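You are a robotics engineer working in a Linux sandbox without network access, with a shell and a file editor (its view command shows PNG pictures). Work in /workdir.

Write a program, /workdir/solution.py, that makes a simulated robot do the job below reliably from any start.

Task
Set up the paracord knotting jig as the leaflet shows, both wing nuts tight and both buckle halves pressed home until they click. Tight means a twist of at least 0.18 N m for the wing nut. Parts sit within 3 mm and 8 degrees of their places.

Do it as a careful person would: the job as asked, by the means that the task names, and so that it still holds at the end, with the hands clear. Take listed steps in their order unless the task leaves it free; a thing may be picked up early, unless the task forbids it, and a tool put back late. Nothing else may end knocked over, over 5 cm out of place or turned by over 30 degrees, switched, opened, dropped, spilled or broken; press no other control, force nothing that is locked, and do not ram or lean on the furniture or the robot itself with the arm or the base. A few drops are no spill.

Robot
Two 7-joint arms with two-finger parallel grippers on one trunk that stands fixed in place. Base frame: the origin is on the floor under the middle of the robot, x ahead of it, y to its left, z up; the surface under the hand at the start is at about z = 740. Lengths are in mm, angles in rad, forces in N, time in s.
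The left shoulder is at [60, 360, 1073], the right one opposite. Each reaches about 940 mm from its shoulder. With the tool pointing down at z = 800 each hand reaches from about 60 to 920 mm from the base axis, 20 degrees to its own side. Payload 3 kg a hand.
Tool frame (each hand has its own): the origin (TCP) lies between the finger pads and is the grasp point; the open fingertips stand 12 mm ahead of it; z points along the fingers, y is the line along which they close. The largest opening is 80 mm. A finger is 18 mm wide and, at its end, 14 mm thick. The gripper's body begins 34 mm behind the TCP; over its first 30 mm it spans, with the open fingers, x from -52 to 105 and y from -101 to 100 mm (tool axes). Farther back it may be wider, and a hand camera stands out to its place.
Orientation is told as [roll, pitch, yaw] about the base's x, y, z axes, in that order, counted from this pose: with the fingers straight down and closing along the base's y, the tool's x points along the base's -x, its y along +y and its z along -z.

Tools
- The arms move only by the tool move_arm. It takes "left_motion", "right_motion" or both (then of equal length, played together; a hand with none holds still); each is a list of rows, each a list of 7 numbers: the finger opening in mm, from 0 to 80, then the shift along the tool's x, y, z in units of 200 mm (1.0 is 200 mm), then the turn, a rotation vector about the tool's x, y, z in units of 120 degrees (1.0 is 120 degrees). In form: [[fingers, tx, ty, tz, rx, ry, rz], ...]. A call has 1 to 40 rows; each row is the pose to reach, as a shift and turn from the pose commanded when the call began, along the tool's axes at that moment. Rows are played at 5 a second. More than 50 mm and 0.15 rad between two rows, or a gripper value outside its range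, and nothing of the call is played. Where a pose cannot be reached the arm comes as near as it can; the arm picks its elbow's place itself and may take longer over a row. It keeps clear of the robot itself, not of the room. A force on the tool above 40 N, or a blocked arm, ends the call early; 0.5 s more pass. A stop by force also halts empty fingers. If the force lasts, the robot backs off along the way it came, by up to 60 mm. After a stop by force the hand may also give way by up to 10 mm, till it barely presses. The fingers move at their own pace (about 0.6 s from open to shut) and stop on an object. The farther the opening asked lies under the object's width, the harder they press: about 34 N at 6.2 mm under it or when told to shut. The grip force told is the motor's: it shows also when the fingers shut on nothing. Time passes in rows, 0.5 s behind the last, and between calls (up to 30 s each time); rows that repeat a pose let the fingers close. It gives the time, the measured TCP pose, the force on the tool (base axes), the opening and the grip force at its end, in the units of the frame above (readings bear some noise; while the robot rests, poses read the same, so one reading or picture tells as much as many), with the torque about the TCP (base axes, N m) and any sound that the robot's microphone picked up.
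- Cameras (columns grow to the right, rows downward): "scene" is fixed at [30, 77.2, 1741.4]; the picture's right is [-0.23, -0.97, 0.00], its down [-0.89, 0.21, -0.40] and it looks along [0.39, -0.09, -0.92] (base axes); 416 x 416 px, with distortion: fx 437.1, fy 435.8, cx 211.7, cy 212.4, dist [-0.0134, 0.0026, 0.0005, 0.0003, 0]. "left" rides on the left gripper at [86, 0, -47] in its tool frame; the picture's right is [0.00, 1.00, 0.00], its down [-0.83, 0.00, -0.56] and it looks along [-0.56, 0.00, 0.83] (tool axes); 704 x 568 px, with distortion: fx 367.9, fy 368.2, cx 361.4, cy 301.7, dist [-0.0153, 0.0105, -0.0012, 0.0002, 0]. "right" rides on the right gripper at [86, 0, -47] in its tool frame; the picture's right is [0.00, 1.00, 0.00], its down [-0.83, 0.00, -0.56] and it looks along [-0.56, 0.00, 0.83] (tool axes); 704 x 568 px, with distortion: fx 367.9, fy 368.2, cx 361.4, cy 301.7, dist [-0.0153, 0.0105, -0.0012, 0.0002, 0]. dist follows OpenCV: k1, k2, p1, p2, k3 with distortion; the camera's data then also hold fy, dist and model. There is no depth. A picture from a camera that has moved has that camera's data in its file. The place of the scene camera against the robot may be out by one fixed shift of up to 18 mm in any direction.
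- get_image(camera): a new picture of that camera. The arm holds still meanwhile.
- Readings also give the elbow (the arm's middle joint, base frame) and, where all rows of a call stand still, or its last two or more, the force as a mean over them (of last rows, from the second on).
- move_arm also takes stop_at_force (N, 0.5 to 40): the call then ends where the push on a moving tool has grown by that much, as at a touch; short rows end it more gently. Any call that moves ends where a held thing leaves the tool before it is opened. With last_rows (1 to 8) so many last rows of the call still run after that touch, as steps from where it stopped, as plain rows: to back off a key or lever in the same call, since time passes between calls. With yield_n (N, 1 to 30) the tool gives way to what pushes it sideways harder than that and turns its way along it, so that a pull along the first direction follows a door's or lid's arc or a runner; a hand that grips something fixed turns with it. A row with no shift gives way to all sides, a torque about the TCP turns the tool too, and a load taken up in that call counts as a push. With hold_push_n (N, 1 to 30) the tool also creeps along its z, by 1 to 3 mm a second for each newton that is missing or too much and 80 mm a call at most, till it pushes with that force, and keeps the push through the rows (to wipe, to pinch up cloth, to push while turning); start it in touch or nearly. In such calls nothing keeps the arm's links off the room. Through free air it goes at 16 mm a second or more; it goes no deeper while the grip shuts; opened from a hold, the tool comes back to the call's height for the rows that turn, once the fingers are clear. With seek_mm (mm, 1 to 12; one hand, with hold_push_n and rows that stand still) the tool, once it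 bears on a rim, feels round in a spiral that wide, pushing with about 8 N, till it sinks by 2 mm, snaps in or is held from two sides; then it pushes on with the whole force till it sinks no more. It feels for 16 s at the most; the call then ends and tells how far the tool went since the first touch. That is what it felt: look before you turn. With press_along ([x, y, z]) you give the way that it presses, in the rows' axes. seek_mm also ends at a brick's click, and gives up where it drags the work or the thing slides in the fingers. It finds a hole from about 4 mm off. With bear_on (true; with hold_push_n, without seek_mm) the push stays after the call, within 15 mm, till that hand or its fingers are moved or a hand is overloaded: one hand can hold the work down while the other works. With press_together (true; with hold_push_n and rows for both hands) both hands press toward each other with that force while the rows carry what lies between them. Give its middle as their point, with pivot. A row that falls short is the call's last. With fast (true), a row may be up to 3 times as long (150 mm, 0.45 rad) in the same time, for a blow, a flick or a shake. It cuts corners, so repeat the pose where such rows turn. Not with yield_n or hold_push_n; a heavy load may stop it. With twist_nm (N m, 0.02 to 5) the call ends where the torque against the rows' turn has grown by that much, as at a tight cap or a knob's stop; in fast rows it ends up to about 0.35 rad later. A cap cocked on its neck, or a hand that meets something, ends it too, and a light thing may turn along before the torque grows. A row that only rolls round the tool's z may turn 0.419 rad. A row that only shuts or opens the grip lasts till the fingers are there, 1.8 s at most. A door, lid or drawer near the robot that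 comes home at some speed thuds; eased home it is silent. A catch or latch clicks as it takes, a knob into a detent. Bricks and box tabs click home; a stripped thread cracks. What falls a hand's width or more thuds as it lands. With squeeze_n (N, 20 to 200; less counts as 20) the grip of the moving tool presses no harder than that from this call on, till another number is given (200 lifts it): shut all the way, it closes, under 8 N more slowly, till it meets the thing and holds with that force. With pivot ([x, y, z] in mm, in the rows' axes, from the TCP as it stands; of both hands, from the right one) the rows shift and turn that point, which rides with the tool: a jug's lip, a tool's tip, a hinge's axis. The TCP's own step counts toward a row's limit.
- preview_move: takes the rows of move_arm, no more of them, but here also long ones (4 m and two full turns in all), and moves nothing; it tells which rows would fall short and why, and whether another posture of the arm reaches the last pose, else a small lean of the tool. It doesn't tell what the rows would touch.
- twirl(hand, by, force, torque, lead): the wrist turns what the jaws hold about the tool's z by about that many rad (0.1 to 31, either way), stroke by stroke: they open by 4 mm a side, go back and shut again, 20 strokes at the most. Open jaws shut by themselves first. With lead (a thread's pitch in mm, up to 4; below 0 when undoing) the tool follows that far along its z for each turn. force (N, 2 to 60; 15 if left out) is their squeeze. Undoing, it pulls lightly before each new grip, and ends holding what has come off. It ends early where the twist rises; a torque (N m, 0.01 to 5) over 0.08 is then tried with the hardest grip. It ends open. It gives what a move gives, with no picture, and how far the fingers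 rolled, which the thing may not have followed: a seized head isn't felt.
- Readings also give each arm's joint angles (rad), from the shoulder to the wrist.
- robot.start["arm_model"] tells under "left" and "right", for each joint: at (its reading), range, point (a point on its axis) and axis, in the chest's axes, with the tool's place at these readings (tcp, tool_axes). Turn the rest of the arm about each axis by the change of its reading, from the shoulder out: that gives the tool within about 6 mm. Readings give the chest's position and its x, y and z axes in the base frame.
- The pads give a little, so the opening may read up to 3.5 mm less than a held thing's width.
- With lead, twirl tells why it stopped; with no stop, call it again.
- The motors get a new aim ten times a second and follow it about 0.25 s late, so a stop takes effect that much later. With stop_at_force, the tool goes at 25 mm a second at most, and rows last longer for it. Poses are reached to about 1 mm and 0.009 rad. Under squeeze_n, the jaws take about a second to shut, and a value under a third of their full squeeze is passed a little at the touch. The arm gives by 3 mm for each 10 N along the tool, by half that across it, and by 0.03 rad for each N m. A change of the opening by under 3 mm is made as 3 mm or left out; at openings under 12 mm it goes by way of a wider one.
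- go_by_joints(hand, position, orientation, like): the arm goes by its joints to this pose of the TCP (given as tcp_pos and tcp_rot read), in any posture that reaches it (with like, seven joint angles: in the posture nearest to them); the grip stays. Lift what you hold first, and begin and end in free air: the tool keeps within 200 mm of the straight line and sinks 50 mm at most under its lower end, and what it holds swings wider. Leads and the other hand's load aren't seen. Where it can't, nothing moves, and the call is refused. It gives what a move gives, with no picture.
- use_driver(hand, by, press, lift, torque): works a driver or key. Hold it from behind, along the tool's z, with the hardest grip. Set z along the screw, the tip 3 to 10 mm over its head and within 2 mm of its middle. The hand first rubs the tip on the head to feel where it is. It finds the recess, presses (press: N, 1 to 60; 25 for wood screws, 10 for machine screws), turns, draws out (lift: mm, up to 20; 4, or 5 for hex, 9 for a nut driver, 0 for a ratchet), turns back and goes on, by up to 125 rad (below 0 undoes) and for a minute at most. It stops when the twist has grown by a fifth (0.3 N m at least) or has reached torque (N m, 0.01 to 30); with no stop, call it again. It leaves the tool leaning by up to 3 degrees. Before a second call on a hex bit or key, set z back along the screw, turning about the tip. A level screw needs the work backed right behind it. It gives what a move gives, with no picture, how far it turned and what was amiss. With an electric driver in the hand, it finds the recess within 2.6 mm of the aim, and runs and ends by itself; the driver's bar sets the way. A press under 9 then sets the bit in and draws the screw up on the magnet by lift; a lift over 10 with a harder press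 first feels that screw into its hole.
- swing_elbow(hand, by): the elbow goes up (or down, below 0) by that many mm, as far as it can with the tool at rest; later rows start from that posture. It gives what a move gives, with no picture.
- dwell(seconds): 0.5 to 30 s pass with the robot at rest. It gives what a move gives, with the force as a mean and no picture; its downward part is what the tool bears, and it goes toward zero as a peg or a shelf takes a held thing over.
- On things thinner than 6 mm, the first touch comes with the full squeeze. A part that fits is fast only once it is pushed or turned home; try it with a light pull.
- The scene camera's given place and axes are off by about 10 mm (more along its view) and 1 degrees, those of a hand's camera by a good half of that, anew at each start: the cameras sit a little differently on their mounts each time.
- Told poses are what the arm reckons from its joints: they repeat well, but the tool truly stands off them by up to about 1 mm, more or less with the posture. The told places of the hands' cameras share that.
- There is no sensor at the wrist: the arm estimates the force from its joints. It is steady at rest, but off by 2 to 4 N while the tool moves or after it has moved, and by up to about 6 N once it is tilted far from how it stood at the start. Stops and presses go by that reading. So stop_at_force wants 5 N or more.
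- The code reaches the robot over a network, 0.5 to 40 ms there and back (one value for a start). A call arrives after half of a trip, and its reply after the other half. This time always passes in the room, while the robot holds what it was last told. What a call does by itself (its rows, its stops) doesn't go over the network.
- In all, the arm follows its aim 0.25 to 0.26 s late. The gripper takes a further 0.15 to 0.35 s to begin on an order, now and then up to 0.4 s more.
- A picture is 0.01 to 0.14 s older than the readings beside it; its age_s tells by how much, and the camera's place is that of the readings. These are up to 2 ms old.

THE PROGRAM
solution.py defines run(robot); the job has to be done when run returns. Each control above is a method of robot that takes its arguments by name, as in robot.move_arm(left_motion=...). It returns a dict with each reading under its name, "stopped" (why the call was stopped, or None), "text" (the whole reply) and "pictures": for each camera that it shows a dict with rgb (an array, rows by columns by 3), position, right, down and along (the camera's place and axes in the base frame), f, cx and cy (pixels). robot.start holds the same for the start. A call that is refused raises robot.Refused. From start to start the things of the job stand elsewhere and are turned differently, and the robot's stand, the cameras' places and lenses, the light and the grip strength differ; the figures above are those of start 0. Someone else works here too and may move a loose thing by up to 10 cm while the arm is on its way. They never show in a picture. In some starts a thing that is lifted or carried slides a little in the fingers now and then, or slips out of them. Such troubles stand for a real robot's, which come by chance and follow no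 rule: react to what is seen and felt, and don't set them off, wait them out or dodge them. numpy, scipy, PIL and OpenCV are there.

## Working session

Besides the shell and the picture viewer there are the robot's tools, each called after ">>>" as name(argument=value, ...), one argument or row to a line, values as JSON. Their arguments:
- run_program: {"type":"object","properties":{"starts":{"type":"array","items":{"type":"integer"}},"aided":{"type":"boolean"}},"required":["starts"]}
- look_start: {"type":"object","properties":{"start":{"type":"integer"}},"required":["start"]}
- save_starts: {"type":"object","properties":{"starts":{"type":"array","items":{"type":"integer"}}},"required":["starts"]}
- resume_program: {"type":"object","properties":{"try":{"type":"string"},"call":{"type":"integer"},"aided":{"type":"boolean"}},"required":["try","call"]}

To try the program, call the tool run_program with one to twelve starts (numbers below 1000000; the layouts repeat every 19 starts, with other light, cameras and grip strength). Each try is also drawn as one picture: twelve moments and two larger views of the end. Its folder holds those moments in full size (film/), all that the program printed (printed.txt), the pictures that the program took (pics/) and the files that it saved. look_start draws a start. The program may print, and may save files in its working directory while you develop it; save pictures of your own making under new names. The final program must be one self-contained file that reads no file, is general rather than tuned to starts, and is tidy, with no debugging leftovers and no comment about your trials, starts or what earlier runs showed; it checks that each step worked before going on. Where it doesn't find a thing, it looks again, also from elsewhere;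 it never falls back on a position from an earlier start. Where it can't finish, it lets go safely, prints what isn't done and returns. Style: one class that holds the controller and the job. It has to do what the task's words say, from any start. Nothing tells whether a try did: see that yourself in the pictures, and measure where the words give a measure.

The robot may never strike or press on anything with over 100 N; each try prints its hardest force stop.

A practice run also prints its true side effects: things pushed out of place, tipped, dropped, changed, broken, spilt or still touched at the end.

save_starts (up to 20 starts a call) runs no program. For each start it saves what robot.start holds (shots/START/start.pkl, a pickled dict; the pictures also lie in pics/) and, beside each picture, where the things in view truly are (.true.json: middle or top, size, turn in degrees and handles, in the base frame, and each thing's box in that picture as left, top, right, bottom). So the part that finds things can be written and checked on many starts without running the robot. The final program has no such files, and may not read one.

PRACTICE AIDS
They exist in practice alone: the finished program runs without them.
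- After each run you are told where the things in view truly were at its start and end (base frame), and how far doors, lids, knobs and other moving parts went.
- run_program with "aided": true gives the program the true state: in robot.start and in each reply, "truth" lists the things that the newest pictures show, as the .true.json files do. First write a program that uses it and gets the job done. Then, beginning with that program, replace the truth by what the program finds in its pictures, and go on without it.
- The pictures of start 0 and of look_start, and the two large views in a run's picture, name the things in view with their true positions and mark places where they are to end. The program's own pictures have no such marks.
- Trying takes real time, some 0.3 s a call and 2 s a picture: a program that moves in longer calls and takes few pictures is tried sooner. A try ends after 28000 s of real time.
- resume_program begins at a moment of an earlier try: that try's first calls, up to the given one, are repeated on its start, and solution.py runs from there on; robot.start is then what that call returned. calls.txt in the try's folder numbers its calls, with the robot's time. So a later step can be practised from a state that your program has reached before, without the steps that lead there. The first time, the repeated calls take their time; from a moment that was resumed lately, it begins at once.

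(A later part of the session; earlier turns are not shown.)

```bash
cd /workdir && cat src/e_hand.py src/f_colour.py src/g_find.py
```

```text
# ---------------------------------------------------------------- the hand and its camera

def fingers(opening):
    """The finger ends as their own camera sees them, in the tool frame."""
    side = [(-7.7, -6.15), (9.0, -6.15), (9.0, 8.2), (7.0, 10.8), (-5.7, 10.8), (-7.7, 8.2)]
    pieces = []
    for sign in (1, -1):
        y = lambda *offsets: [sign * (opening / 2 + offset) for offset in offsets]
        pieces += [np.array([(x, at, z) for x, z in side for at in ys]) for ys in (y(-0.45, 9.1), y(9.1, 14.0))]
        pieces.append(np.vstack([box((-7.7, 9), y(7.9, 15.3), [-6.16]), box(both(10.5), y(15.2, 23.1), [-20.3])]))
    return shape(pieces, step=1.0)


@cache
def finger_cover(opening):
    """What the fingers hide from a camera, with a little margin."""
    ys = [sign * (opening / 2 + np.array([-0.7, 15.0, 18.0, 36.0])) for sign in (1, -1)]
    return shape([np.vstack([box(both(9.8), y[:2], (-6.5, 11.5)), box(both(12), y[2:], [-36])]) for y in ys], step=50)


def twist_map(T, frame):
    """Turns a small motion, told in the frame's axes, into the same motion in T's axes."""
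    D = inverse(T) @ frame
    R = D[:3, :3]
    return np.block([[R, np.cross(D[:3, 3], R.T).T], [np.zeros((3, 3)), R]])


def seat_camera(view):
    """The camera's rough seat on its mount, from where it sees the open fingers."""
    pads, bare = fingers(view.opening), changed(view, blockers=[], camera=view.told)
    right, down, _ = view.told[:3, :3].T
    sight = unit(view.tool[:3, 3] - view.told[:3, 3])
    tries = [moved(view.tool, sight * depth) for depth in np.arange(-24, 24.1, 1.2)]
    seats = [refine([bare], pads, T, T, [3] * 3 + [0.01] * 3, (5, 4, 3, 2, 1.5))
             for _, T in sweep(bare, pads, tries, 18, (right, down), 2.0)[:8]]
    seat = max(seats, key=lambda T: support(bare, pads, T)[0])
    mount = inverse(view.told) @ view.tool @ inverse(seat) @ view.told
    view.camera = view.told @ mount
    return mount


def calibrate(views, board):
    """The camera's true seat on its mount and the board's pose, from views of the board and the open fingers."""
    pads, mount = fingers(views[0].opening), seat_camera(views[0])
    bare = [behind(view, []) for view in views]
    state, start = np.r_[mount[:3, 3], turn_of(mount), np.zeros(4)], board
    spread = np.array([9, 9, 9, 0.015, 0.015, 0.015, 9, 9, 2, 0.1])
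    wobble = np.diag(np.array([0.3] * 3 + [0.001] * 3) ** 2)
    for round_, reaches in enumerate([(7, 5, 4, 3, 2), (4, 3, 2, 1.5), (2, 1.5, 1.5)]):
        normal = np.diag(spread ** -2.0)
        pull = -normal @ state
        for view, clear in zip(views, bare):
            view.camera = clear.camera = view.told @ mount
            guess = board if round_ else sweep(view, BOARD, [board], 14, blur=2.0)[0][1]
            for seen, body, T, begin in ((view, BOARD, board, guess), (clear, pads, view.tool, view.tool)):
                fit = refine([seen], body, begin, T, [3] * 3 + [0.02] * 3, reaches)
                trust = firmness(seen, body, fit) / 4
                trust = np.linalg.solve(np.eye(6) + trust @ wobble * (1.0 if body is BOARD else 0.5), trust)
                gap = np.r_[(inverse(T) @ fit)[:3, 3], turn_of(inverse(T) @ fit)]
                rates = np.hstack([-twist_map(T, view.camera), np.eye(6)[:, [0, 1, 2, 5]] * (body is BOARD)])
                normal += rates.T @ trust @ rates
                pull += rates.T @ trust @ gap
        state = state + np.linalg.solve(normal, pull)
        mount, board = pose(state[:3], state[3:6]), start @ flat(*state[6:])
    for view in views:
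        view.camera = view.told @ mount
    return mount, board


# ---------------------------------------------------------------- colours, as logarithms against the green mat

TONES = {  # ranges of brightness, red over green and blue over green
    "mat": [(-9, 9), (-0.25, 0.28), (-0.25, 0.2)],
    "red": [(-9, 9), (1.15, 9), (-9, 0.45)],
    "blue": [(-9, 9), (-9, 0.5), (0.45, 9)],
    "purple": [(-9, 9), (0.55, 9), (0.5, 9)],
    "yellow": [(-9, 9), (0.15, 1.2), (-9, -0.52)],
    "green": [(-9, 9), (-9, 0.15), (-9, -0.35)],
    "white": [(0.7, 9), (0.36, 0.76), (0.05, 0.42)],
    "steel": [(-0.3, 9), (0.36, 0.76), (0.05, 0.42)],
    "black": [(-9, 0.25), (0.33, 0.76), (0.08, 0.45)],
    "light wood": [(0.4, 9), (0.6, 1.05), (-0.5, -0.08)],
    "dark wood": [(-9, 0.62), (0.7, 1.2), (-0.45, 0.12)],
}
PALE_TONES = {"white", "steel"}  # they look alike, and like the ruler on the board
DULL_TONES = ("white", "steel", "black", "dark wood")  # the room around the mat has these too


def alike(kind, other):
    return kind.tone == other.tone or {kind.tone, other.tone} <= PALE_TONES


def mat_colour(image):
    """The mat's mean colour, or None where too little of it shows."""
    red, green, blue = np.moveaxis(image[::3, ::3], -1, 0)
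    mat = (green > 1.3 * red) & (green > 1.1 * blue) & (green < 1.9 * blue) & (green > 25)
    return np.median(image[::3, ::3][mat], axis=0) if mat.mean() > 0.04 else None


def tone_mask(view, tone):
    if "log" not in view.fields:
        log = np.log((cv2.GaussianBlur(view.image, (0, 0), 0.8) + 2) / (view.mat + 2))
        view.fields["log"] = np.dstack([log.mean(2), log[..., 0] - log[..., 1], log[..., 2] - log[..., 1]])
    if tone not in view.fields:
        low, high = np.array(TONES[tone]).T
        view.fields[tone] = ((view.fields["log"] > low) & (view.fields["log"] < high)).all(2).astype(np.float32)
    return view.fields[tone]


# ---------------------------------------------------------------- finding things

def clear_mask(view):
    """Where nothing that is known blocks the view."""
    if len(view.blockers) not in view.masks:
        mask = view.masks[len(view.blockers)] = np.ones(view.image.shape[:2], np.float32)
        for body, T in view.blockers:
            for piece in body.pieces:
                pixels = project(view, apply(T, piece)).clip(-3000, 3000).astype(np.int32)
                cv2.fillConvexPoly(mask, cv2.convexHull(pixels), 0.0)
        mask[[0, -1]] = mask[:, [0, -1]] = 0
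    return view.masks[len(view.blockers)]


def make_grid(low, high, step):
    xs, ys = (np.arange(a, b, step) for a, b in zip(low, high))
    return Record(places=np.dstack(np.meshgrid(xs, ys)), step=step, size=(len(xs), len(ys)))


def tone_map(views, tone, grid, z):
    """For each grid place at level z: the share of the views that show the tone there, and how many views show it."""
    votes, seen = np.zeros((2, *grid.size[::-1]), np.float32)
    for view in views:
        back = inverse(view.camera)
        warp = view.lens @ np.column_stack([back[:3, :2] * grid.step, apply(back, [*grid.places[0, 0], z])])
        depth = apply(back, np.dstack([grid.places, np.full(votes.shape, z)]))[..., 2] if warp[2, :2].any() else 1
        shown, clear = (cv2.warpPerspective(mask, warp, grid.size, flags=cv2.INTER_LINEAR | cv2.WARP_INVERSE_MAP)
                        for mask in (tone_mask(view, tone), clear_mask(view)))
        votes += shown * clear * (depth > 0)
        seen += clear * (depth > 0)
    return votes / np.maximum(seen, 0.5), seen


def inside(T, half, places):
    """Which places lie over the rectangle with this pose and half size."""
    return (abs((places[..., :2] - T[:2, 3]) @ T[:2, :2]) < half).all(-1)


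def patch_scores(share, grid, size, band, yaw):
    """Weighs a turned rectangle against the two fullest of the four bands along its sides."""
    reach = int((norm(np.array(size)) / 2 + 1.5 * band) / grid.step) + 1
    places = np.dstack(np.meshgrid(*[np.arange(-reach, reach + 1) * grid.step] * 2))
    x, y = np.array(size) / 2
    zones = [((0, 0), (x, y))] + [((sign * (x + band), 0), (band / 2, y)) for sign in (1, -1)] \
        + [((0, sign * (y + band)), (x, band / 2)) for sign in (1, -1)]
    kernels = [inside(flat(0, 0, 0, yaw) @ flat(*middle, 0), half, places).astype(np.float32) for middle, half in zones]
    inner, *sides = (cv2.filter2D(share, -1, kernel / kernel.sum(), borderType=0) for kernel in kernels)
    return inner - np.sort(sides, axis=0)[2:].mean(0)


def find_patches(share, grid, size, band, yaws, count, allowed=1.0):
    """The best places (score, x, y, yaw) for a rectangle of one tone, each at least its width from the others."""
    scores = np.array([patch_scores(share, grid, size, band, yaw) for yaw in yaws])
    best, found = scores.max(0) * allowed, []
    for _ in range(count):
        at = np.unravel_index(best.argmax(), best.shape)
        found.append((best[at], *grid.places[at], yaws[scores[:, at[0], at[1]].argmax()]))
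        best[inside(flat(*found[-1][1:3], 0, found[-1][3]), np.maximum(size, 13) * 0.9, grid.places)] = 0
    return found


def find_mat(views, grid, z):
    """The pose and half size of the mat on the bench."""
    mat = cv2.morphologyEx((tone_map(views, "mat", grid, z)[0] > 0.6).astype(np.uint8), cv2.MORPH_OPEN, np.ones((3, 3)))
    _, labels, stats, _ = cv2.connectedComponentsWithStats(mat)
    large = 1 + np.flatnonzero(stats[1:, cv2.CC_STAT_AREA] > 0.1 * stats[1:, cv2.CC_STAT_AREA].max())
    middle, size, angle = cv2.minAreaRect(grid.places[np.isin(labels, large)].astype(np.float32))
    return flat(*middle, z, np.radians(angle)), np.array(size) / 2


def backing(views, body, T):
    """How well the edges of all views bear out the pose."""
    hits, shares = np.array([support(view, body, T) for view in views]).T
    return (hits * shares).sum() / max(shares.sum(), 0.8)


def find_slabs(views, body, tone, grid, z, size):
    """The board or the racks: (backing, pose) of the likeliest places, best first."""
    share, seen = tone_map(views, tone, grid, z)
    share = np.where(seen > 0.5, (share + 1 - tone_map(views, "mat", grid, z)[0]) / 2, 0.4).astype(np.float32)
    results = []
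    for _, x, y, yaw in find_patches(share, grid, size, 14, np.arange(45) * np.pi / 45, 4):
        view = max(views, key=lambda v: support(v, body, flat(x, y, z, yaw))[1])
        fits = []
        for turn in (0, np.pi):
            tries = sweep(view, body, [flat(x, y, z, yaw + turn + d) for d in np.arange(-3, 4) * 0.02], 14, blur=1.5)
            fits += [refine(views, body, T, T, [4, 4, 0, 0, 0, 0.03]) for _, T in tries[:1]]
        results += sorted([(backing(views, body, T), T) for T in fits], key=lambda r: -r[0])[:1]
    return sorted(results, key=lambda r: -r[0])


def find_leaflet(views, board):
    """The leaflet's pose, from the part of the mat behind the board that its stand covers."""
    grid = make_grid(board[:2, 3] + (40, -400), board[:2, 3] + (300, 400), 3)
    covered = (tone_map(views, "mat", grid, TABLE)[0] < 0.1).astype(np.float32)
    guesses = [flat(x, y, TABLE, yaw) @ pose((-50, 0, 0))
               for _, x, y, yaw in find_patches(covered, grid, (100, 424), 12, np.arange(-10, 11) * 0.02, 3)]
    views = [behind(view, view.blockers + [(BOARD, moved(board, 3 * X))]) for view in views]
    tries = [guesses[0] @ flat(0, 0, 0, angle) for angle in np.arange(-4, 5) * 0.02]
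    guesses += [T for view in views[:2] for _, T in sweep(view, LEAFLET, tries, 70, blur=2.0)[:1]]
    fits = [refine(views, LEAFLET, T, T, [5, 8, 0, 0, 0, 0.02], (8, 6, 4, 3, 2)) for T in guesses]
    return max(fits, key=lambda T: backing(views, LEAFLET, T))


def likeness(views, kind, way, T):
    """How much the views show a part of this kind at this pose: by its edges and by its colour."""
    points, shown, seen = apply(T, way.core), 0.0, 0.0
    for view in views:
        pixels = project(view, points)
        clear = sample(clear_mask(view), pixels)
        shown += (sample(tone_mask(view, kind.tone), pixels) * clear).sum()
        seen += max(clear.sum(), 0.5 * in_sight(view, points).sum())
    return backing(views, way.body, T) * min(1.0, 0.3 + 2 * shown / max(seen, 1))


def lay(views, kind, way, ground, yaws, span):
    """The best fit of a part that rests this way near this spot of ground, turned by one of the yaws."""
    poses = [pose(ground[:3, 3], Z * yaw) @ pose(turn=ground[:3, :3]) @ way.pose for yaw in yaws]
    shown = lambda view: in_sight(view, apply(poses[0], way.core)).mean()
    views = [view for view in views if shown(view) > 0.3]
    best = Record(kind=kind, score=0.0, pose=poses[0], way=way)
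    for view in sorted(views, key=lambda v: norm(v.camera[:3, 3] - ground[:3, 3]) / shown(v) ** 2)[:2]:
        for _, T in sweep(view, way.body, poses, span)[:2]:
            middle = pose(apply(T, way.core).mean(0))
            T = refine(views, way.body, T, middle, [3, 3, 0, 0, 0, 0.1 * (way.period > 0)], (3, 2, 1.5, 1.5))
            score = likeness(views, kind, way, T)
            if score > best.score:
                best.score, best.pose = score, T
    return best


def fit_freely(views, kind, way, seed):
    """The best fit of a part near the seed, at any height and slant. A swarm of poses closes in on its colour and edges."""
    near = seed + 20 * np.vstack([np.eye(3), -np.eye(3)])
    views = sorted(views, key=lambda view: -in_sight(view, near).mean() / norm(view.camera[:3, 3] - seed))[:4]
    aways = [cv2.distanceTransform((tone_mask(view, kind.tone) * clear_mask(view) < 0.5).astype(np.uint8), cv2.DIST_L2, 3)
             for view in views]
    random, centred, size = np.random.default_rng(0), moved(way.pose, -Z * way.size[2] / 2), way.size.max()
    sketch = only(kind.body, random.choice(len(kind.body.points), 100 if kind.period else 250, replace=False))
    free = np.array([1, 1, 1, way.upright or kind.period > 0, 1, way.period > 0])
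    states = np.r_[seed, 0, 0, 0] + free * random.normal(0, [size / 4, size / 4, 10, 0.2, 0.3, 9], (3000, 6))
    for width in 8 * 0.83 ** np.arange(13):
        frames = Rotation.from_euler("xyz", states[:, 3:]).as_matrix()
        rotations, positions = frames @ centred[:3, :3], frames @ centred[:3, 3] + states[:, :3]
        cloud = way.skin @ rotations.transpose(0, 2, 1) + positions[:, None]
        scores = np.minimum(cloud[..., 2].min(1) - TABLE, 0) / 10
        for view, away in zip(views, aways):
            pixels = project(view, cloud)
            colour = np.maximum(np.exp(-sample(away, pixels) / max(width, 2)), 0.4 - sample(clear_mask(view), pixels)).mean((1, 2))
            scores += (0.3 + colour) * (0.2 + glance(view, sketch, rotations, positions, max(round(width / 2), 1.2)))
        best = states[np.argsort(-scores)[:50]]
        scatter = free * random.normal(0, 0.6 * width, (600, 6)) / np.repeat([1, size / 2], 3)
        states = np.vstack([best, np.repeat(best, 12, 0) + scatter])
    fits, middle = [], pose(best[0, :3], Rotation.from_euler("xyz", best[0, 3:]).as_matrix())
    for yaw in (0, np.pi):
        frame = middle @ flat(0, 0, 0, yaw)
        T = refine(views, way.body, frame @ centred, frame, free * np.repeat([3, 0.08], 3), (5, 4, 3, 3, 2, 1.5))
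        fits.append(Record(kind=kind, score=likeness(views, kind, way, T), pose=T, way=way))
    return max(fits, key=lambda fit: fit.score)


def telling(kind, grid, scene):
    """Where the kind's tone means something."""
    return inside(scene.mat, scene.mat_half + 6, grid.places) | (kind.tone not in DULL_TONES)


def find_strays(views, kind, grid, scene, region, others):
    """Fits of parts that may have landed on top of something or lean against it."""
    others = [other for other in others if alike(kind, other.kind)]
    views = [behind(view, view.blockers + [(other.kind.body, other.pose) for other in others]) for view in views]
    region = clear_of(others, grid, region & telling(kind, grid, scene))
    seeds = [np.minimum(place, (np.inf, np.inf, TABLE + 35)) for lost, place in scene.last_seen if lost is kind][-3:]
    levels = TABLE + np.arange(4, 125, 6.0)
    maps = (tone_map(views, kind.tone, grid, z) for z in levels)
    volume = gaussian_filter([share * np.minimum(seen, 3) * region for share, seen in maps], (0.7, 2, 2))
    for _ in range(5):
        level, row, column = np.unravel_index(volume.argmax(), volume.shape)
        if volume[level, row, column] > 0.25:
            seeds.append(np.r_[grid.places[row, column], levels[level]])
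        volume[:, norm(grid.places - grid.places[row, column]) < 30] = 0
    fits = [fit_freely(views, kind, way, seed) for seed in seeds for way in (kind.standing, kind.lying) if way]
    level = lambda fit: (fit.pose @ inverse(fit.way.pose))[2, 2] > (0.8 if fit.way.upright else 0.5)
    return [changed(fit, score=fit.score - 0.06) for fit in fits if level(fit) and not overlaps(fit, others)]


def find_candidates(views, kind, way, grid, scene, region, count, thorough):
    """Fits of parts that lie this way in the region: on the table, on or in a rack, or on the board."""
    on_racks = np.any([inside(T, RACK_HALF, grid.places) for T in scene.racks], axis=0)
    on_board = inside(scene.board, BOARD_HALF, grid.places)
    top, spots = scene.board[2, 3], []
    levels = [(top - BOARD_HEIGHT, ~on_racks & ~on_board), (top, on_racks | on_board & thorough)]
    for z, allowed in [(top, on_racks)] if way.seat else levels:
        share = tone_map(views, kind.tone, grid, z + way.level)[0] * telling(kind, grid, scene)
        yaws = np.arange(0, min(way.period, np.pi), np.pi / 12) if way.period else [0.0]
        if (share * allowed * region).any():
            patches = find_patches(share, grid, way.size[:2] * 0.95, 8, yaws, count, allowed & region)
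            spots += [(*patch, z) for patch in patches if patch[0] > 0.08]
    spots = [spot[1:] for spot in sorted(spots, reverse=True)[:count] if spot[0] > 0.3 * max(spots)[0] or thorough]
    holes = [apply(T, (*hole, 0)) for T in scene.racks for hole in RACK_HOLES.get(kind.name, []) if way.seat]
    spots += [(x, y, 0, z) for x, y, z in holes if region[norm(grid.places - (x, y)) < 3].any()]
    turns = np.arange(0, way.period, min(0.17, 7 / norm(way.size[:2]))) if way.period else np.zeros(1)
    return [lay(views, kind, way, flat(x, y, z, yaw), turns, 6 + 0.14 * max(way.size[:2])) for x, y, yaw, z in spots]


def covers(body, T, places, margin):
    """Which places lie under the body, or within the margin of it."""
    sides = ConvexHull(apply(T, np.vstack(body.pieces))[:, :2]).equations
    return (places[..., :2] @ sides[:, :2].T + sides[:, 2]).max(-1) < margin


def overlaps(part, others):
    """Whether the part takes up much the same ground as one of the others."""
    core = apply(part.pose, part.way.core)
    return any(covers(other.kind.body, other.pose, core, 1).mean() > 0.3 for other in others)


def clear_of(parts, grid, region):
    """The region without the ground that these parts take up."""
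    for part in parts:
        region = region & ~covers(part.kind.body, part.pose, grid.places, 3)
    return region


def distinct(fits, least):
    """The best of the fits that reach this score, without those that show the same part again."""
    chosen = []
    for fit in sorted(fits, key=lambda fit: -fit.score):
        if fit.score > least and not overlaps(fit, chosen):
            chosen.append(fit)
    return chosen


def find_parts(views, kind, count, grid, scene, region, others, thorough):
    """Fits of parts of one kind that lie flat in the region, clear of the others; count of them are wanted."""
    region, fits = clear_of(others, grid, region), []
    for way in kind.rests:
        found = find_candidates(views, kind, way, grid, scene, region, count + 2 + 4 * thorough, thorough)
        fits += [fit for fit in found if not overlaps(fit, others)]
        if len(distinct(fits, 0.5)) >= count and way.seat and not thorough:
            break
    return fits
```

```bash
cd /workdir && cat src/h_space.py src/i_steps.py
```

```text
# ---------------------------------------------------------------- room to move

SHOULDER = np.array([60.0, 360.0, 1073.0])
UPPER_ARM, FOREARM = 326.6, 392.8
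PARKING, EASY_POSTURE = np.array([320.0, 500.0, 1050.0]), [0, -0.6, 0, 2.6, 0, 1.0, 0]
ROLL_RANGE, WRIST_BACK, ARM_FOLDED, ARM_STRAIGHT = 2.75, -0.45, 210.0, 708.0


@cache
def hand_shape(opening):
    """The hand in the tool frame. The finger ends are cut short, since they have to come near the ground."""
    pieces = [np.vstack([box(both(22), both(102), [-34]), box(both(33), both(103), (-50, -105))]),
              box((-53, -30), both(22), (-46, -100)),
              np.vstack([box([30], both(25), (-44, -100)), box([106], both(25), (-57, -100))]),
              lathe([(-100, 55), (-300, 60)])[::2]]
    for sign in (1, -1):
        y = lambda outer: (sign * opening / 2, sign * (opening / 2 + outer))
        pieces += [box(both(9), y(14), (-6, 8)), np.vstack([box(both(9), y(15), [-6]), box(both(12), y(34), [-34])])]
    return shape(pieces, step=7)


def distance(body, T, points):
    """How far the nearest of the points lies outside the body."""
    over = apply(inverse(T), points) @ body.planes[:, :3].T + body.planes[:, 3]
    return np.maximum.reduceat(over, body.starts, axis=1).min(initial=999.0)


def gaps(body, T, obstacles):
    """The body's gap to each obstacle (body, pose) that is near."""
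    mine, result = apply(T, body.sparse), [99.0]
    for other, U in obstacles:
        theirs = apply(U, other.sparse)
        near_them = ((mine > theirs.min(0) - 25) & (mine < theirs.max(0) + 25)).all(1)
        near_me = ((theirs > mine.min(0) - 25) & (theirs < mine.max(0) + 25)).all(1)
        if near_them.any() or near_me.any():
            result.append(min(distance(other, U, mine[near_them]), distance(body, T, theirs[near_me])))
    return np.array(result)


def nearby(obstacles, T):
    """The obstacles that a hand at this place might touch."""
    return [(body, U) for body, U in obstacles if distance(body, U, T[:3, 3] + Z * [[0], [80]]) < 170]


def attitude(side, T):
    """The tool's swing off the vertical (two angles), its yaw, and its roll off the middle of the last joint."""
    axis = np.cross(-Z, T[:3, 2])
    swing = unit(axis) * np.arctan2(norm(axis), -T[2, 2])
    middle = np.arctan2(T[1, 3] - side * SHOULDER[1], T[0, 3] - SHOULDER[0]) - side * np.pi / 4
    roll = wrap(yaw_of(pose(turn=-swing) @ T @ pose(turn=TOOL_DOWN)) - middle)
    return np.array([swing[0], swing[1], middle + roll]), roll


def between(side, start, end, shift, turn):
    """Poses from start to end at most this far apart, turning the way that the last joint can go."""
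    first, last = attitude(side, start)[0], attitude(side, end)[0]
    way = end[:3, 3] - start[:3, 3]
    count = int(np.ceil(max(norm(way) / shift, norm(last - first) / turn, 1)))
    poses = []
    for t in np.arange(1, count + 1) / count:
        angles = first + t * (last - first)
        poses.append(pose(start[:3, 3] + t * way, [*angles[:2], 0]) @ tool_pose((0, 0, 0), angles[2]))
    return poses


def leeway(side, T):
    """How much nearer to the shoulder the wrist could come (mm) and how much farther, and the wrist's bend."""
    flange = T[:3, 3] - 207 * T[:3, 2] - SHOULDER * (1, side, 1)
    wrist = flange - 88 * unit(flange - (flange @ T[:3, 2]) * T[:3, 2])
    length = norm(wrist)
    corner = np.clip((FOREARM ** 2 + length ** 2 - UPPER_ARM ** 2) / (2 * FOREARM * length), -1, 1)
    bend = np.arccos(wrist @ T[:3, 2] / length) - np.arccos(corner) - 0.21
    return min(length - ARM_FOLDED, 200 * (bend - WRIST_BACK)), ARM_STRAIGHT - length, bend


def into_reach(side, T, least=(25, 25)):
    """The pose, moved away from the shoulder or toward it till the arm has that much leeway both ways."""
    for _ in range(150):
        folded, stretched = np.less(leeway(side, T)[:2], least)
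        if folded == stretched:
            break
        T = moved(T, (2 if folded else -2) * unit((T[:3, 3] - SHOULDER * (1, side, 1)) * (1, 1, 0)))
    return T


def above(T, height):
    """The tool drawn up from this pose, in the plane of its pads."""
    return moved(T, height * unit(Z - T[2, 1] * T[:3, 1]))


def strain(side, T):
    """How awkward the pose is for the arm on this side; infinite where it is out of reach."""
    (inward, outward, bend), roll, across = leeway(side, T), abs(attitude(side, T)[1]), max(0, -side * T[1, 3])
    if min(inward, outward) < 0 or roll > ROLL_RANGE or across > 340:
        return np.inf
    return 1.5 * np.exp(-outward / 25) + 1.5 * np.exp(-inward / 12) + 0.6 * np.exp(-bend / 0.3) \
        + 0.6 * (roll / ROLL_RANGE) ** 4 + 4 * np.exp((roll - ROLL_RANGE) / 0.08) \
        + 0.1 * abs(wrap(yaw_of(T) - np.pi)) + across / 500 + (across / 300) ** 4


def turns(period):
    """The turns about its axis after which a part looks the same."""
    return np.array([flat(0, 0, 0, yaw) for yaw in np.arange(0, 2 * np.pi - 0.01, period or np.pi / 12)])


# ---------------------------------------------------------------- the leaflet's steps, and how each part is held

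def make_step(name, base, place, entry, rest=3.0):
    """The part goes to this place on its base. It meets the base entry mm higher, and slides in freely to rest mm."""
    return Record(kind=KINDS[name], base=base, place=place, entry=entry, rest=rest)


ROD_FOOT, PITCH, TIGHT = 16.0, 1.0, 0.3
STEPS = [
    make_step("red block", "board", flat(STUDS["red"] + 28, STUD_Y, 0), STUD_HEIGHT),
    make_step("blue block", "board", flat(STUDS["blue"] - 28, STUD_Y, 0, np.pi), STUD_HEIGHT),
    *[make_step("collar", "board", flat(x, STUD_Y, 26), STUD_HEIGHT - 26) for x in STUDS.values()],
    *[make_step("wing nut", "board", flat(x, STUD_Y, 35), STUD_HEIGHT - 35, 8) for x in STUDS.values()],
    make_step("orange buckle", "red block", flat(MATE_X, 0, 30.5), 15.3, 10),
    make_step("purple buckle", "blue block", flat(MATE_X, 0, 30), 17.7, 13),
    make_step("rod block", "board", flat(POCKET_X, 0, -14), 14),
    make_step("ball", "rod block", flat(0, 0, 34.7), 2),
    *[make_step("rod", "rod block", flat(x, y, ROD_FOOT), 36 - ROD_FOOT) for x, y in ROD_PLACES],
    make_step("spacer", "rod block", flat(0, 0, ROD_FOOT + 82.7), 12),
    *[make_step("peg", "board", flat(x, HOLE_Y, -14.6), 14) for x in PEG_HOLES[::-1]],
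    make_step("fid", "board", flat(FID_HOLE, HOLE_Y, -15), 15),
]
PROBES = 0.8 * np.array([(0, 0), (1, 0), (-1, 0), (0, 1), (0, -1), (1, 1), (-1, -1), (1, -1), (-1, 1)])
FELT_HOME = "wing nut", "orange buckle", "purple buckle"  # their twist or click tells that they are in place

UPRIGHT_GRIPS = {  # width, then the TCP's places (along the pads, height): those for fitting, and more for carrying
    "red block": (40, [(-24, 22)], [(x, z) for x in (-35, -12, 5, 20, 34) for z in (22, 30)]),
    "collar": (22, [(0, 13)], []),
    "wing nut": (15.5, [(0, 14.5)], []),
    "orange buckle": (10.5, [(0, 31.5)], []),
    "purple buckle": (10.5, [(0, 24)], []),
    "rod block": (56, [(0, 29), (0, 38)], [(18, 34), (-18, 34)]),
    "ball": (28.5, [(0, 17.5), (0, 22)], []),
    "rod": (10, [(0, 76), (0, 84)], []),
    "spacer": (50, [(0, 13)], [(16, 13), (-16, 13)]),
    "peg": (13.7, [(0, 27), (0, 36)], []),
    "fid": (5.8, [(0, 56), (0, 64)], []),
}
UPRIGHT_GRIPS["blue block"] = UPRIGHT_GRIPS["red block"]
CROSSWISE_GRIPS = {  # on lying parts: width, and the TCP's place along the part; the first is the one to stand it up from
    "wing nut": [(35.4, 20), (35.4, 14), (35.4, 24)],
    "orange buckle": [(30, 17), (30, 25), (30, 34)],
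    "purple buckle": [(30, 1.5), (30, 9), (30, 17), (30, 29)],
    "rod": [(10, 42), (10, 20), (10, 66)],
    "peg": [(7.7, 4), (13.7, 24), (13.7, 36)],
    "fid": [(5.8, 24), (5.8, 40), (5.8, 56)],
}
LENGTHWISE_GRIPS = {  # width, and the TCP's places across the part
    "wing nut": (12.6, [0]), "orange buckle": (36.8, [0, 8, -8]), "purple buckle": (32.4, [0, 10, -10]), "peg": (40.7, [0]),
}
LEANS = (0.0, 0.18, -0.18, 0.35, -0.35, 0.52, -0.52, -0.7)
FINGER_ROOMS, WING_ROOM = (10.0, 20.0, 5.0), 32.0
HOVER, SLIDE = 70.0, 20.0  # the height to look from before a grip; how far a load may slide in the fingers


def lowest_grip(lean):
    """The TCP's height when the finger ends are just clear of the ground."""
    return 1.2 + 12.4 * np.cos(lean) + 9 * abs(np.sin(lean))


def make_grip(tool, width, lean, **more):
    """The tool's pose on a part. The fingers have to open wider than width, and meet the part at narrowest or before."""
    return Record(**{**dict(pose=tool, width=width, narrowest=width, lean=lean, slant=np.eye(4), cost=0.0), **more})


def upright_grip(kind, place, lean, flip, least=0.0):
    """The tool's pose on a standing part: on an end block across its width, on the others across their thickness."""
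    yaw = 0.0 if kind.period > np.pi else np.pi / 2
    tool = flat(0, 0, max(place[1], least + lowest_grip(lean)), yaw) @ tool_pose((place[0], 0, 0), np.pi * flip, lean)
    return make_grip(tool, UPRIGHT_GRIPS[kind.name][0], lean, place=place, flip=flip)


def lying_grip(way, width, along, lean, quarter=0, aside=0.0):
    """The tool's pose on a lying part, with the camera toward the part's foot or so many quarter turns from it."""
    tool = tool_pose((along - way.size[0] / 2, aside, lowest_grip(lean)), quarter * np.pi / 2, lean)
    return make_grip(inverse(way.pose) @ tool, width, lean)


def slanted(grips, axis, angle):
    """The same grips, come at askew about an axis of the part. The fingers turn the part into line as they shut."""
    return [changed(grip, slant=pose(grip.pose[:3, 3], axis * sign * angle) @ pose(-grip.pose[:3, 3]), cost=20 * angle)
            for grip in grips for sign in (1, -1)]


def fitting_grips(kind, places, least=0.0):
    flips = range(1 + (kind.period > np.pi))
    return [upright_grip(kind, place, lean, flip, least) for lean in LEANS for place in places for flip in flips]


def carrying_grips(kind, way):
    """All grips on a part that rests this way."""
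    if way.upright:
        grips = fitting_grips(kind, UPRIGHT_GRIPS[kind.name][1] + UPRIGHT_GRIPS[kind.name][2], way.seat)
        by_the_head = [grip for grip in grips if kind.name == "peg" and not way.seat and grip.place[1] > 30]
        return grips + slanted(by_the_head, Y, 0.3) + slanted(by_the_head, Y, 0.55)
    length, asides = LENGTHWISE_GRIPS.get(kind.name, (0, []))
    crosswise = [lying_grip(way, *grip, lean, quarter) for grip in CROSSWISE_GRIPS[kind.name] for lean in LEANS
                 for quarter in (0, 2) if not way.rolled]
    lengthwise = [lying_grip(way, length, length / 2, lean, quarter, aside) for aside in asides for lean in LEANS
                  for quarter in (1, 3)]
    return crosswise + lengthwise + slanted(crosswise * ("buckle" in kind.name), X, 0.25)


def rough_grips(part):
    """Grips from all sides, for a part that lies awkwardly. It turns as it will when the fingers shut."""
    points, grips = apply(part.pose, part.kind.body.points), []
    middle = apply(part.pose, part.way.core.mean(0))
    axis = np.linalg.svd(points - middle, full_matrices=False)[2][0]
    spots = [along for along in np.arange(-3, 4) * 14.0 if abs(along) < np.ptp(points @ axis) / 2 - 4]
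    yaws = np.arange(0, part.way.period or 0.1, np.pi / 12)
    for along, yaw, lean, tilt in product(spots, yaws, (0, 0.35, -0.35, -0.7), (0, 0.2, -0.2, 0.4, -0.4)):
        tool = tool_pose(middle + along * axis, yaw, lean) @ pose(turn=X * tilt)
        local = apply(inverse(tool), points)
        local = local[abs(local[:, 0]) < 8]
        if len(local) == 0 or np.ptp(local[:, 1]) > 66:
            continue
        width, across = np.ptp(local[:, 1]), (local[:, 1].min() + local[:, 1].max()) / 2
        ends = apply(tool, box(both(9), across + np.array(both(width / 2 + 17)), [12.4]))
        for lift in (1.2, 7.0):
            depth = (apply(tool, local)[:, 2].min() + lift - ends[:, 2].min()) / tool[2, 2]
            reached = local[local[:, 2] < depth + 11, 1]
            if len(reached) and np.ptp(reached) > 0.98 * width:
                cost = 6 + width / 6 + 8 * abs(tilt) + abs(along) / 12 + lift / 3
                grips.append(make_grip(inverse(part.pose) @ tool @ pose((0, across, depth)), width, lean, narrowest=5.0, cost=cost))
    return sorted(grips, key=lambda grip: grip.cost)


def giving_grips(kind):
    """The grips on a lying part that leave its head to the other hand."""
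    leans = {"orange buckle": (0.3, 0.42, 0.2), "purple buckle": (0.0,)}.get(kind.name, (0.0, 0.18))
    return [lying_grip(kind.lying, *CROSSWISE_GRIPS[kind.name][0], lean) for lean in leans]


def tipping_grips(way):
    """The grips on a lying nut, each with the tilt that is left when the hand has leant over as far as it can."""
    if way.rolled:  # the fingers have to reach the wing that rests on the ground
        grip = lying_grip(way, 34.5, 17, 0.18, 2)
        return [(changed(grip, pose=grip.pose @ pose(Z * 0.8), cost=3.0), np.pi / 2 - 0.18 - 0.88)]
    return [(lying_grip(way, *CROSSWISE_GRIPS["wing nut"][0], lean, 2 * (lean > 0)),
             np.pi / 2 - abs(lean) - (0.88 if lean > 0 else 0.62)) for lean in (0.18, 0.35, 0.5, -0.44, -0.6, -0.78)]


def let_go_poses(plan, way):
    """How to hold a part that is let go of, against its pose at rest: level or else as it lay; a nut that is stood up at a tilt."""
    if plan.tilt:
        return [pose(Z * 7 * np.sin(plan.tilt), Y * plan.tilt)]
    ground = plan.part.pose @ inverse(plan.part.way.pose)
    askew = pose(turn=-Z * yaw_of(ground)) @ pose(turn=ground[:3, :3]) @ plan.part.way.pose
    askew = moved(askew, -Z * apply(askew, plan.part.kind.body.sparse)[:, 2].min())
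    return [np.eye(4), inverse(way.pose) @ askew]
```

```bash
cd /workdir && sed -n 1,300p src/j_job.py
```

```text
# ---------------------------------------------------------------- the robot and the job

class JigSetter:
    """Sets up the knotting jig. A step that goes wrong raises RuntimeError, and is then tried afresh."""

    def __init__(self, robot):
        self.robot, self.reading = robot, robot.start
        self.hands = [Record(name=name, side=side, home=tool_pose(PARKING * (1, side, 1)), mount=np.eye(4), mat=None, held=None)
                      for name, side in (("left", 1), ("right", -1))]
        for hand in self.hands:
            hand.aim, hand.opening = self.tool(hand), self.read(hand, "gripper_width")
            hand.camera = inverse(hand.aim) @ told_pose(robot.start["pictures"][hand.name])
        self.scene = Record(board=None, leaflet=None, racks=[], mat=None, mat_half=None, last_seen=[])
        self.loose, self.fitted, self.mishaps = [], [], []
        self.clicked, self.failures = False, 0

    # ------------------------------------------------------------ arms

    def read(self, hand, what):
        return self.reading[f"{hand.name}_{what}"]

    def tool(self, hand):
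        turn = Rotation.from_euler("xyz", self.read(hand, "tcp_rot")).as_matrix()
        return pose(self.read(hand, "tcp_pos"), turn @ TOOL_DOWN)

    def other(self, hand):
        return self.hands[hand is self.hands[0]]

    def mishap(self, hand, T, what):
        """Remember that this pose gave trouble, so that later plans shun it. Gives the error to raise."""
        self.mishaps.append((hand.side, T))
        return RuntimeError(what)

    def play(self, hand, poses, **options):
        """Send the tool through these poses, one a row. Tells whether that was stopped."""
        for first in range(0, len(poses), 40):
            batch = poses[first:first + 40]
            rows = [[np.clip(hand.opening, 0, 80), *D[:3, 3] / 200, *turn_of(D) / np.radians(120)] for D in inverse(hand.aim) @ batch]
            self.reading = self.robot.move_arm(**{f"{hand.name}_motion": np.array(rows).tolist()}, **options)
            short = "out of reach" in self.reading["text"]
            hand.aim = self.tool(hand) if short or self.reading["stopped"] or "hold_push_n" in options else batch[-1]
            self.clicked |= bool(re.search("heard.*(snap|click)", self.reading["text"]))
            if short:
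                raise self.mishap(hand, poses[-1], f"the {hand.name} arm is at the end of its reach")
            if self.reading["stopped"]:
                return True
        return False

    def rows(self, hand, targets, speed):
        stops = [hand.aim, *targets]
        return [T for a, b in zip(stops, targets) for T in between(hand.side, a, b, speed / 5, 0.14)]

    def move(self, hand, *targets, speed=220, rest=0, **options):
        """Move through free air, and check that the tool got there."""
        stopped = self.play(hand, self.rows(hand, targets, speed) + [targets[-1]] * rest, **options)
        if stopped or norm(self.tool(hand)[:3, 3] - targets[-1][:3, 3]) > 15:
            hand.aim = self.tool(hand)
            raise self.mishap(hand, targets[-1], f"the {hand.name} hand did not get there: {self.reading['stopped']}")

    def settle(self, hand, target, tolerance=0.7):
        """Bring the tool gently and exactly to a pose nearby."""
        for _ in range(3):
            self.move(hand, target, speed=25, rest=2, stop_at_force=12)
            miss = inverse(target) @ self.tool(hand)
            if norm(miss[:3, 3]) < tolerance and norm(turn_of(miss)) < 0.009:
                return
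            hand.aim = self.tool(hand)

    def rise(self, hand, height, speed=100):
        self.move(hand, moved(hand.aim, Z * height), speed=speed)

    def grip(self, hand, opening):
        hand.opening = max(opening, 0.0)
        self.play(hand, [hand.aim])
        return self.read(hand, "gripper_width")

    def pinches(self, hand):
        """Whether anything keeps the fingers apart."""
        return hand.held is not None and self.read(hand, "gripper_width") > hand.opening + 1

    def holds(self, hand):
        return hand.held is not None and -4.5 < self.read(hand, "gripper_width") - hand.held.width < 2.5

    def obstacles(self, *without):
        """All that is known to be in the way, as (body, pose). Low parts count as higher, for the finger ends."""
        scene, board = self.scene, self.scene.board
        things = [(RACK, T) for T in scene.racks] + [(STAND, scene.leaflet), (BOARD, board)]
        things += [(body, flat(scene.leaflet[0, 3], board[1, 3], TABLE)) for body in SURROUNDINGS]
        things += [(part.kind.body, board @ part.pose) for part in other_than(self.fitted, *without)]
        return things + [(part.kind.body, moved(part.pose, Z * 4 * (part.way.size[2] < 25)))
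                         for part in other_than(self.loose, *without)]

    def bulk(self, hand):
        """The hand and its load, also as far down as it may have slid, as (body, pose in the tool frame)."""
        if hand.held:
            slid = moved(inverse(hand.held.grip.pose), Z * SLIDE)
            return [(hand_shape(round(hand.held.width)), np.eye(4))] + [(hand.held.kind.body, at) for at in (hand.held.pose, slid)]
        return [(hand_shape(round(hand.opening)), np.eye(4))]

    def way_to(self, hand, goal):
        """The lowest way to the goal on which the hand and its load clear everything."""
        start, idle, side = hand.aim, self.other(hand), hand.side
        obstacles = self.obstacles() + [(body, idle.aim @ at) for body, at in self.bulk(idle)]
        room = lambda T: min(gaps(body, T @ at, obstacles).min() for body, at in self.bulk(hand))
        ends = [(T[:2, 3], room(T) - 1, np.array(leeway(side, T)[:2]) - 1) for T in (start, goal)]
        wanted = lambda T: min(18, *(gap + 0.1 * norm(T[:2, 3] - place) for place, gap, _ in ends))
        least = lambda T: np.min([(25, 10), *(spare + 0.2 * norm(T[:2, 3] - place) for place, _, spare in ends)], axis=0)
        ways, (front, middle) = [[start, goal]], self.scene.leaflet[:2, 3]
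        for aside, back, rise in product((0, 60), (0, 80, 160, -80), (0, 30, 60, 100, 150)):
            first, last = (moved(T, Y * aside * np.sign(T[1, 3] - middle) * (T[0, 3] > front)) for T in (start, goal))
            up, over = (moved(T, Z * (max(start[2, 3], goal[2, 3]) + rise - T[2, 3])) for T in (first, last))
            x = max(up[0, 3], over[0, 3]) - back
            across = [moved(T, X * (x - T[0, 3]) * (back < 0 or x < T[0, 3])) for T in (up, over)]
            ways.append([start, first, up, *across, over, last, goal])
        for way in ways if room(goal) > -1 - SLIDE / 2 * bool(hand.held) else []:
            poses = [into_reach(side, T, least(T)) for a, b in zip(way, way[1:]) if not np.allclose(a, b)
                     for T in between(side, a, b, 33, 0.135)]
            if all(room(T) >= wanted(T) for T in poses):
                return poses or [goal]
        raise self.mishap(hand, goal, f"no clear way for the {hand.name} hand")

    def travel(self, hand, goal):
        """Move to the goal. An arm that winds itself up on the way is unwound, if the hand is high enough."""
        poses = self.way_to(hand, goal)
        try:
            self.move(hand, *poses)
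        except RuntimeError:
            if "out of reach" not in self.reading["text"] or hand.aim[2, 3] < TABLE + 180 - 15 * self.failures:
                raise
            self.unwind(hand)
            self.move(hand, *self.way_to(hand, goal))

    def unwind(self, hand):
        """Go by the joints to the parking place, into an easy posture."""
        self.reading = self.robot.go_by_joints(hand=hand.name, position=hand.home[:3, 3].tolist(),
                                               orientation=[0, 0, 0], like=EASY_POSTURE)
        hand.aim = hand.home

    def park(self, hand):
        if norm(hand.aim[:3, 3] - hand.home[:3, 3]) > 1:
            self.travel(hand, hand.home)
            self.unwind(hand)

    # ------------------------------------------------------------ looking

    def look(self, hand, opening=None):
        """A picture from the hand's camera, once the arm has come to rest and the fingers are at this opening."""
        hand.opening = opening or hand.opening
        self.play(hand, [hand.aim] * (6 if abs(hand.opening - self.read(hand, "gripper_width")) > 10 else 2))
        picture = self.robot.get_image(camera=hand.name)["pictures"][hand.name]
        tool = pose(self.tool(hand)[:3, 3], told_pose(picture)[:3, :3] @ hand.camera[:3, :3].T)
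        view = make_view(picture, tool @ hand.camera, hand.mount)
        view.tool, view.opening = tool, self.read(hand, "gripper_width")
        view.blockers = [(finger_cover(round(view.opening)), tool)]
        mat = mat_colour(view.image)
        view.mat = hand.mat = hand.mat if mat is None else mat
        return view

    def look_at(self, hand, point, distance, yaw=0.0, lean=0.0):
        camera = tool_pose((0, 0, 0), yaw, lean) @ hand.camera
        self.travel(hand, into_reach(hand.side, tool_pose(point - distance * camera[:3, 2] - camera[:3, 3], yaw, lean)))
        return self.look(hand, 80)

    def find_board(self):
        """Look over the bench with both hands till the board and the leaflet behind it are found."""
        scene, grid = self.scene, make_grid((250, -600), (1000, 600), 4)
        for ahead in (450, 560, 380):
            views = []
            for hand in self.hands:
                self.move(hand, tool_pose((ahead, 25 + hand.side * 190, 1090), lean=-0.3))
                views.append(self.look(hand, 80))
                hand.mount = seat_camera(views[-1])
            score, scene.board = find_slabs(views, BOARD, "light wood", grid, TABLE + BOARD_HEIGHT, 2 * BOARD_HALF)[0]
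            scene.leaflet = find_leaflet(views, scene.board)
            self.note("found", score, backing(views, LEAFLET, scene.leaflet), scene.leaflet[:3, 3])
            if score > 0.25 and backing(views, LEAFLET, scene.leaflet) > 0.17:
                return views
        raise RuntimeError("the board and the leaflet were not found")

    def get_bearings(self):
        """Gauge both cameras on the board, and find everything on the bench."""
        scene, views = self.scene, self.find_board()
        for hand, first in zip(self.hands, list(views)):
            self.park(self.other(hand))
            spot = scene.board[:3, 3] + Y * hand.side * 70
            near = [self.look_at(hand, spot, 220, *angles) for angles in ((0, 0), (0.8, 0), (0, -0.55))]
            hand.mount, scene.board = calibrate(near, scene.board)
            first.camera = first.told @ hand.mount
            views += self.survey_side(hand)
        scene.leaflet = find_leaflet(views, scene.board)
        grid = make_grid(scene.board[:2, 3] - (450, 650), scene.board[:2, 3] + (450, 650), 4)
        scene.mat, scene.mat_half = find_mat(views, grid, TABLE)
        self.take_stock(views)

    def survey_side(self, hand):
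        """Pictures from above of the hand's half of the bench: after a failure more, and from other places."""
        views, shift = [], (0, -35, 15, -70)[self.failures % 4]
        for x, y in [(-130, 40), (-130, 300), (60, 330)] + [(20, 60)] * bool(self.failures):
            place = self.scene.board[:2, 3] + (x + shift, hand.side * (y - shift))
            self.travel(hand, into_reach(hand.side, tool_pose((*place, 970), lean=-0.42)))
            views.append(self.look(hand, 80))
        return views

    def take_stock(self, views):
        """Find the racks and the parts that are still loose."""
        scene, middle = self.scene, self.scene.board[:2, 3]
        for view in views:
            view.blockers.append((STAND_COVER, scene.leaflet))
        racks = find_slabs(views, RACK, "dark wood", make_grid(middle - (330, 520), middle + (280, 520), 4),
                           scene.board[2, 3], 2 * RACK_HALF)
        scene.racks = [T for score, T in racks[:2] if score > 0.42]
        former, self.loose = self.loose, []
        if self.failures:
            self.search_places(views)
        for name in SEARCH_ORDER:
            self.search(views, KINDS[name], middle, (330, 520), False)
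        wanted = [step.kind.name for step in self.open_steps()[:1] if self.failures]
        self.loose = [part for part in self.loose if part.kind.name not in wanted or part.score > 0.56 or part.way.seat]
        for name in SEARCH_ORDER:
            self.search(views, KINDS[name], middle, (330, 520), True)
        for part in former:  # one that did not show this time gets a closer look later
            if self.missing(part.kind) and not overlaps(part, self.loose):
                self.loose.append(part)

    def missing(self, kind):
        held = [hand.held for hand in self.hands if hand.held]
        return kind.count - sum(part.kind is kind for part in self.loose + self.fitted + held)

    def lose(self, kind, T):
        """Remember where a part was last, to search there with care."""
        self.scene.last_seen.append((kind, apply(T, kind.standing.core.mean(0))))

    def search(self, views, kind, middle, half, thorough):
        """Look for the missing parts of one kind within this distance of the middle."""
        scene, count, grid = self.scene, self.missing(kind), make_grid(middle - half, middle + half, 2)
        if not count:
            return
        region = inside(scene.mat, scene.mat_half + 70, grid.places)
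        region &= ~inside(scene.leaflet @ pose((90, 0, 0)), (90, 212), grid.places)
        fitted = [changed(part, pose=scene.board @ part.pose) for part in self.fitted]
        covered = [(part.kind.body, part.pose) for part in fitted if alike(kind, part.kind)]
        covered += [(RULER, scene.board)] * (kind.tone in PALE_TONES)
        views = [behind(view, view.blockers + covered) for view in views]
        fits = find_parts(views, kind, count, grid, scene, region, self.loose + fitted, thorough)
        if thorough:
            strays = find_strays(views, kind, grid, scene, region, self.loose + fitted)
            fits += [fit for fit in strays if gaps(kind.body, fit.pose, self.obstacles()).min() < 6]  # none floats
        self.loose += distinct(fits, 0.33 if thorough else 0.36)[:count]

    def search_places(self, views):
        """Look for a part that has slipped from the fingers into one of its places on the jig."""
        steps = self.open_steps()
        for step in steps:
            kind, way = step.kind, step.kind.rests[0]
            if kind is steps[0].kind and self.missing(kind) and not self.part_at(step):
                T = self.scene.board @ self.goal(step)
                yaws = np.arange(0, np.pi, 0.2) if kind.name == "wing nut" else [0]
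                fit = max((lay(views, kind, way, moved(T, Z * (way.seat + rise)), yaws, 3)
                           for rise in np.arange(0, step.entry + 2, 2)), key=lambda fit: fit.score)
                self.note("place", kind.name, fit.score, (fit.pose - T)[:3, 3])
                if fit.score > 0.42 and kind.name == "wing nut":
                    self.fitted.append(Record(kind=kind, pose=inverse(self.scene.board) @ fit.pose, step=step, done=False))
                elif fit.score > 0.42:
                    self.loose.append(fit)

    def confirm(self, view, part):
        """Find the part afresh in a near view. Tells whether it still lies as it was thought to."""
        ground = part.pose @ inverse(part.way.pose)
        yaws = [0, -0.1, 0.1] if part.way.period else [0]
        ways = [part.way] if part.way.upright else [way for way in part.kind.rests if not way.upright]
        fit = max((lay([view], part.kind, way, ground, yaws, 5) for way in ways), key=lambda fit: fit.score)
        self.note("confirm", fit.score, (fit.pose - part.pose)[:2, 3], fit.way is part.way)
        if fit.score > 0.3:
            same = part.way.rolled or not fit.way.rolled
            part.way = part.way if same else fit.way
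            part.pose = fit.pose @ inverse(fit.way.pose) @ part.way.pose
            return same
        self.loose = other_than(self.loose, part)
        self.lose(part.kind, part.pose)
        self.search([view], part.kind, part.pose[:2, 3], (150, 150), True)
        return False

    def gauge_load(self, hand, view):
        """Measure how the part sits in the fingers; it may have slid.

        One view tells depth poorly, so along its line of sight a small shift is not believed."""
        held, tool, body = hand.held, view.tool, hand.held.kind.body
        near = behind(view, [(fingers(view.opening), tool)])
        slack = np.array([1.0, 0.4, 1.0, 0.004, 0.008, 0.004])
        if held.kind.name == "wing nut" and held.way.upright:
            spins = [held.pose @ flat(0, 0, 0, angle) for angle in np.arange(-12, 13) * 0.04]
            held.pose, slack[5] = max(spins, key=lambda T: support(near, body, tool @ T)[0]), 0.03
        slides = [moved(tool @ held.pose, -Z * drop) for drop in np.arange(2, SLIDE + 6, 0.7)]
        turned = [tool @ pose(Z * drop, Y * angle) @ held.pose for angle in np.arange(-10, 11) * 0.04 for drop in (0, 12)]
        guesses = [(0.0, tool @ held.pose, slack, (5, 4, 3, 2, 1.5))]  # each with its handicap
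        guesses += [(0.04, T, slack, (3, 2, 1.5)) for T in sorted(slides, key=lambda T: -support(near, body, T)[0])[:3]]
        guesses += [(0.14, T, slack * [1, 1, 1, 1, 3, 1], (4, 3, 2, 1.5))
                    for _, T in sweep(near, body, turned, 12, tool[:3, [0, 2]].T, 1.5)[:6]]
        fits = [refine([near], body, T, tool, *freedom) for _, T, *freedom in guesses]
        scores = [support(near, body, T)[0] - guess[0] for T, guess in zip(fits, guesses)]
```

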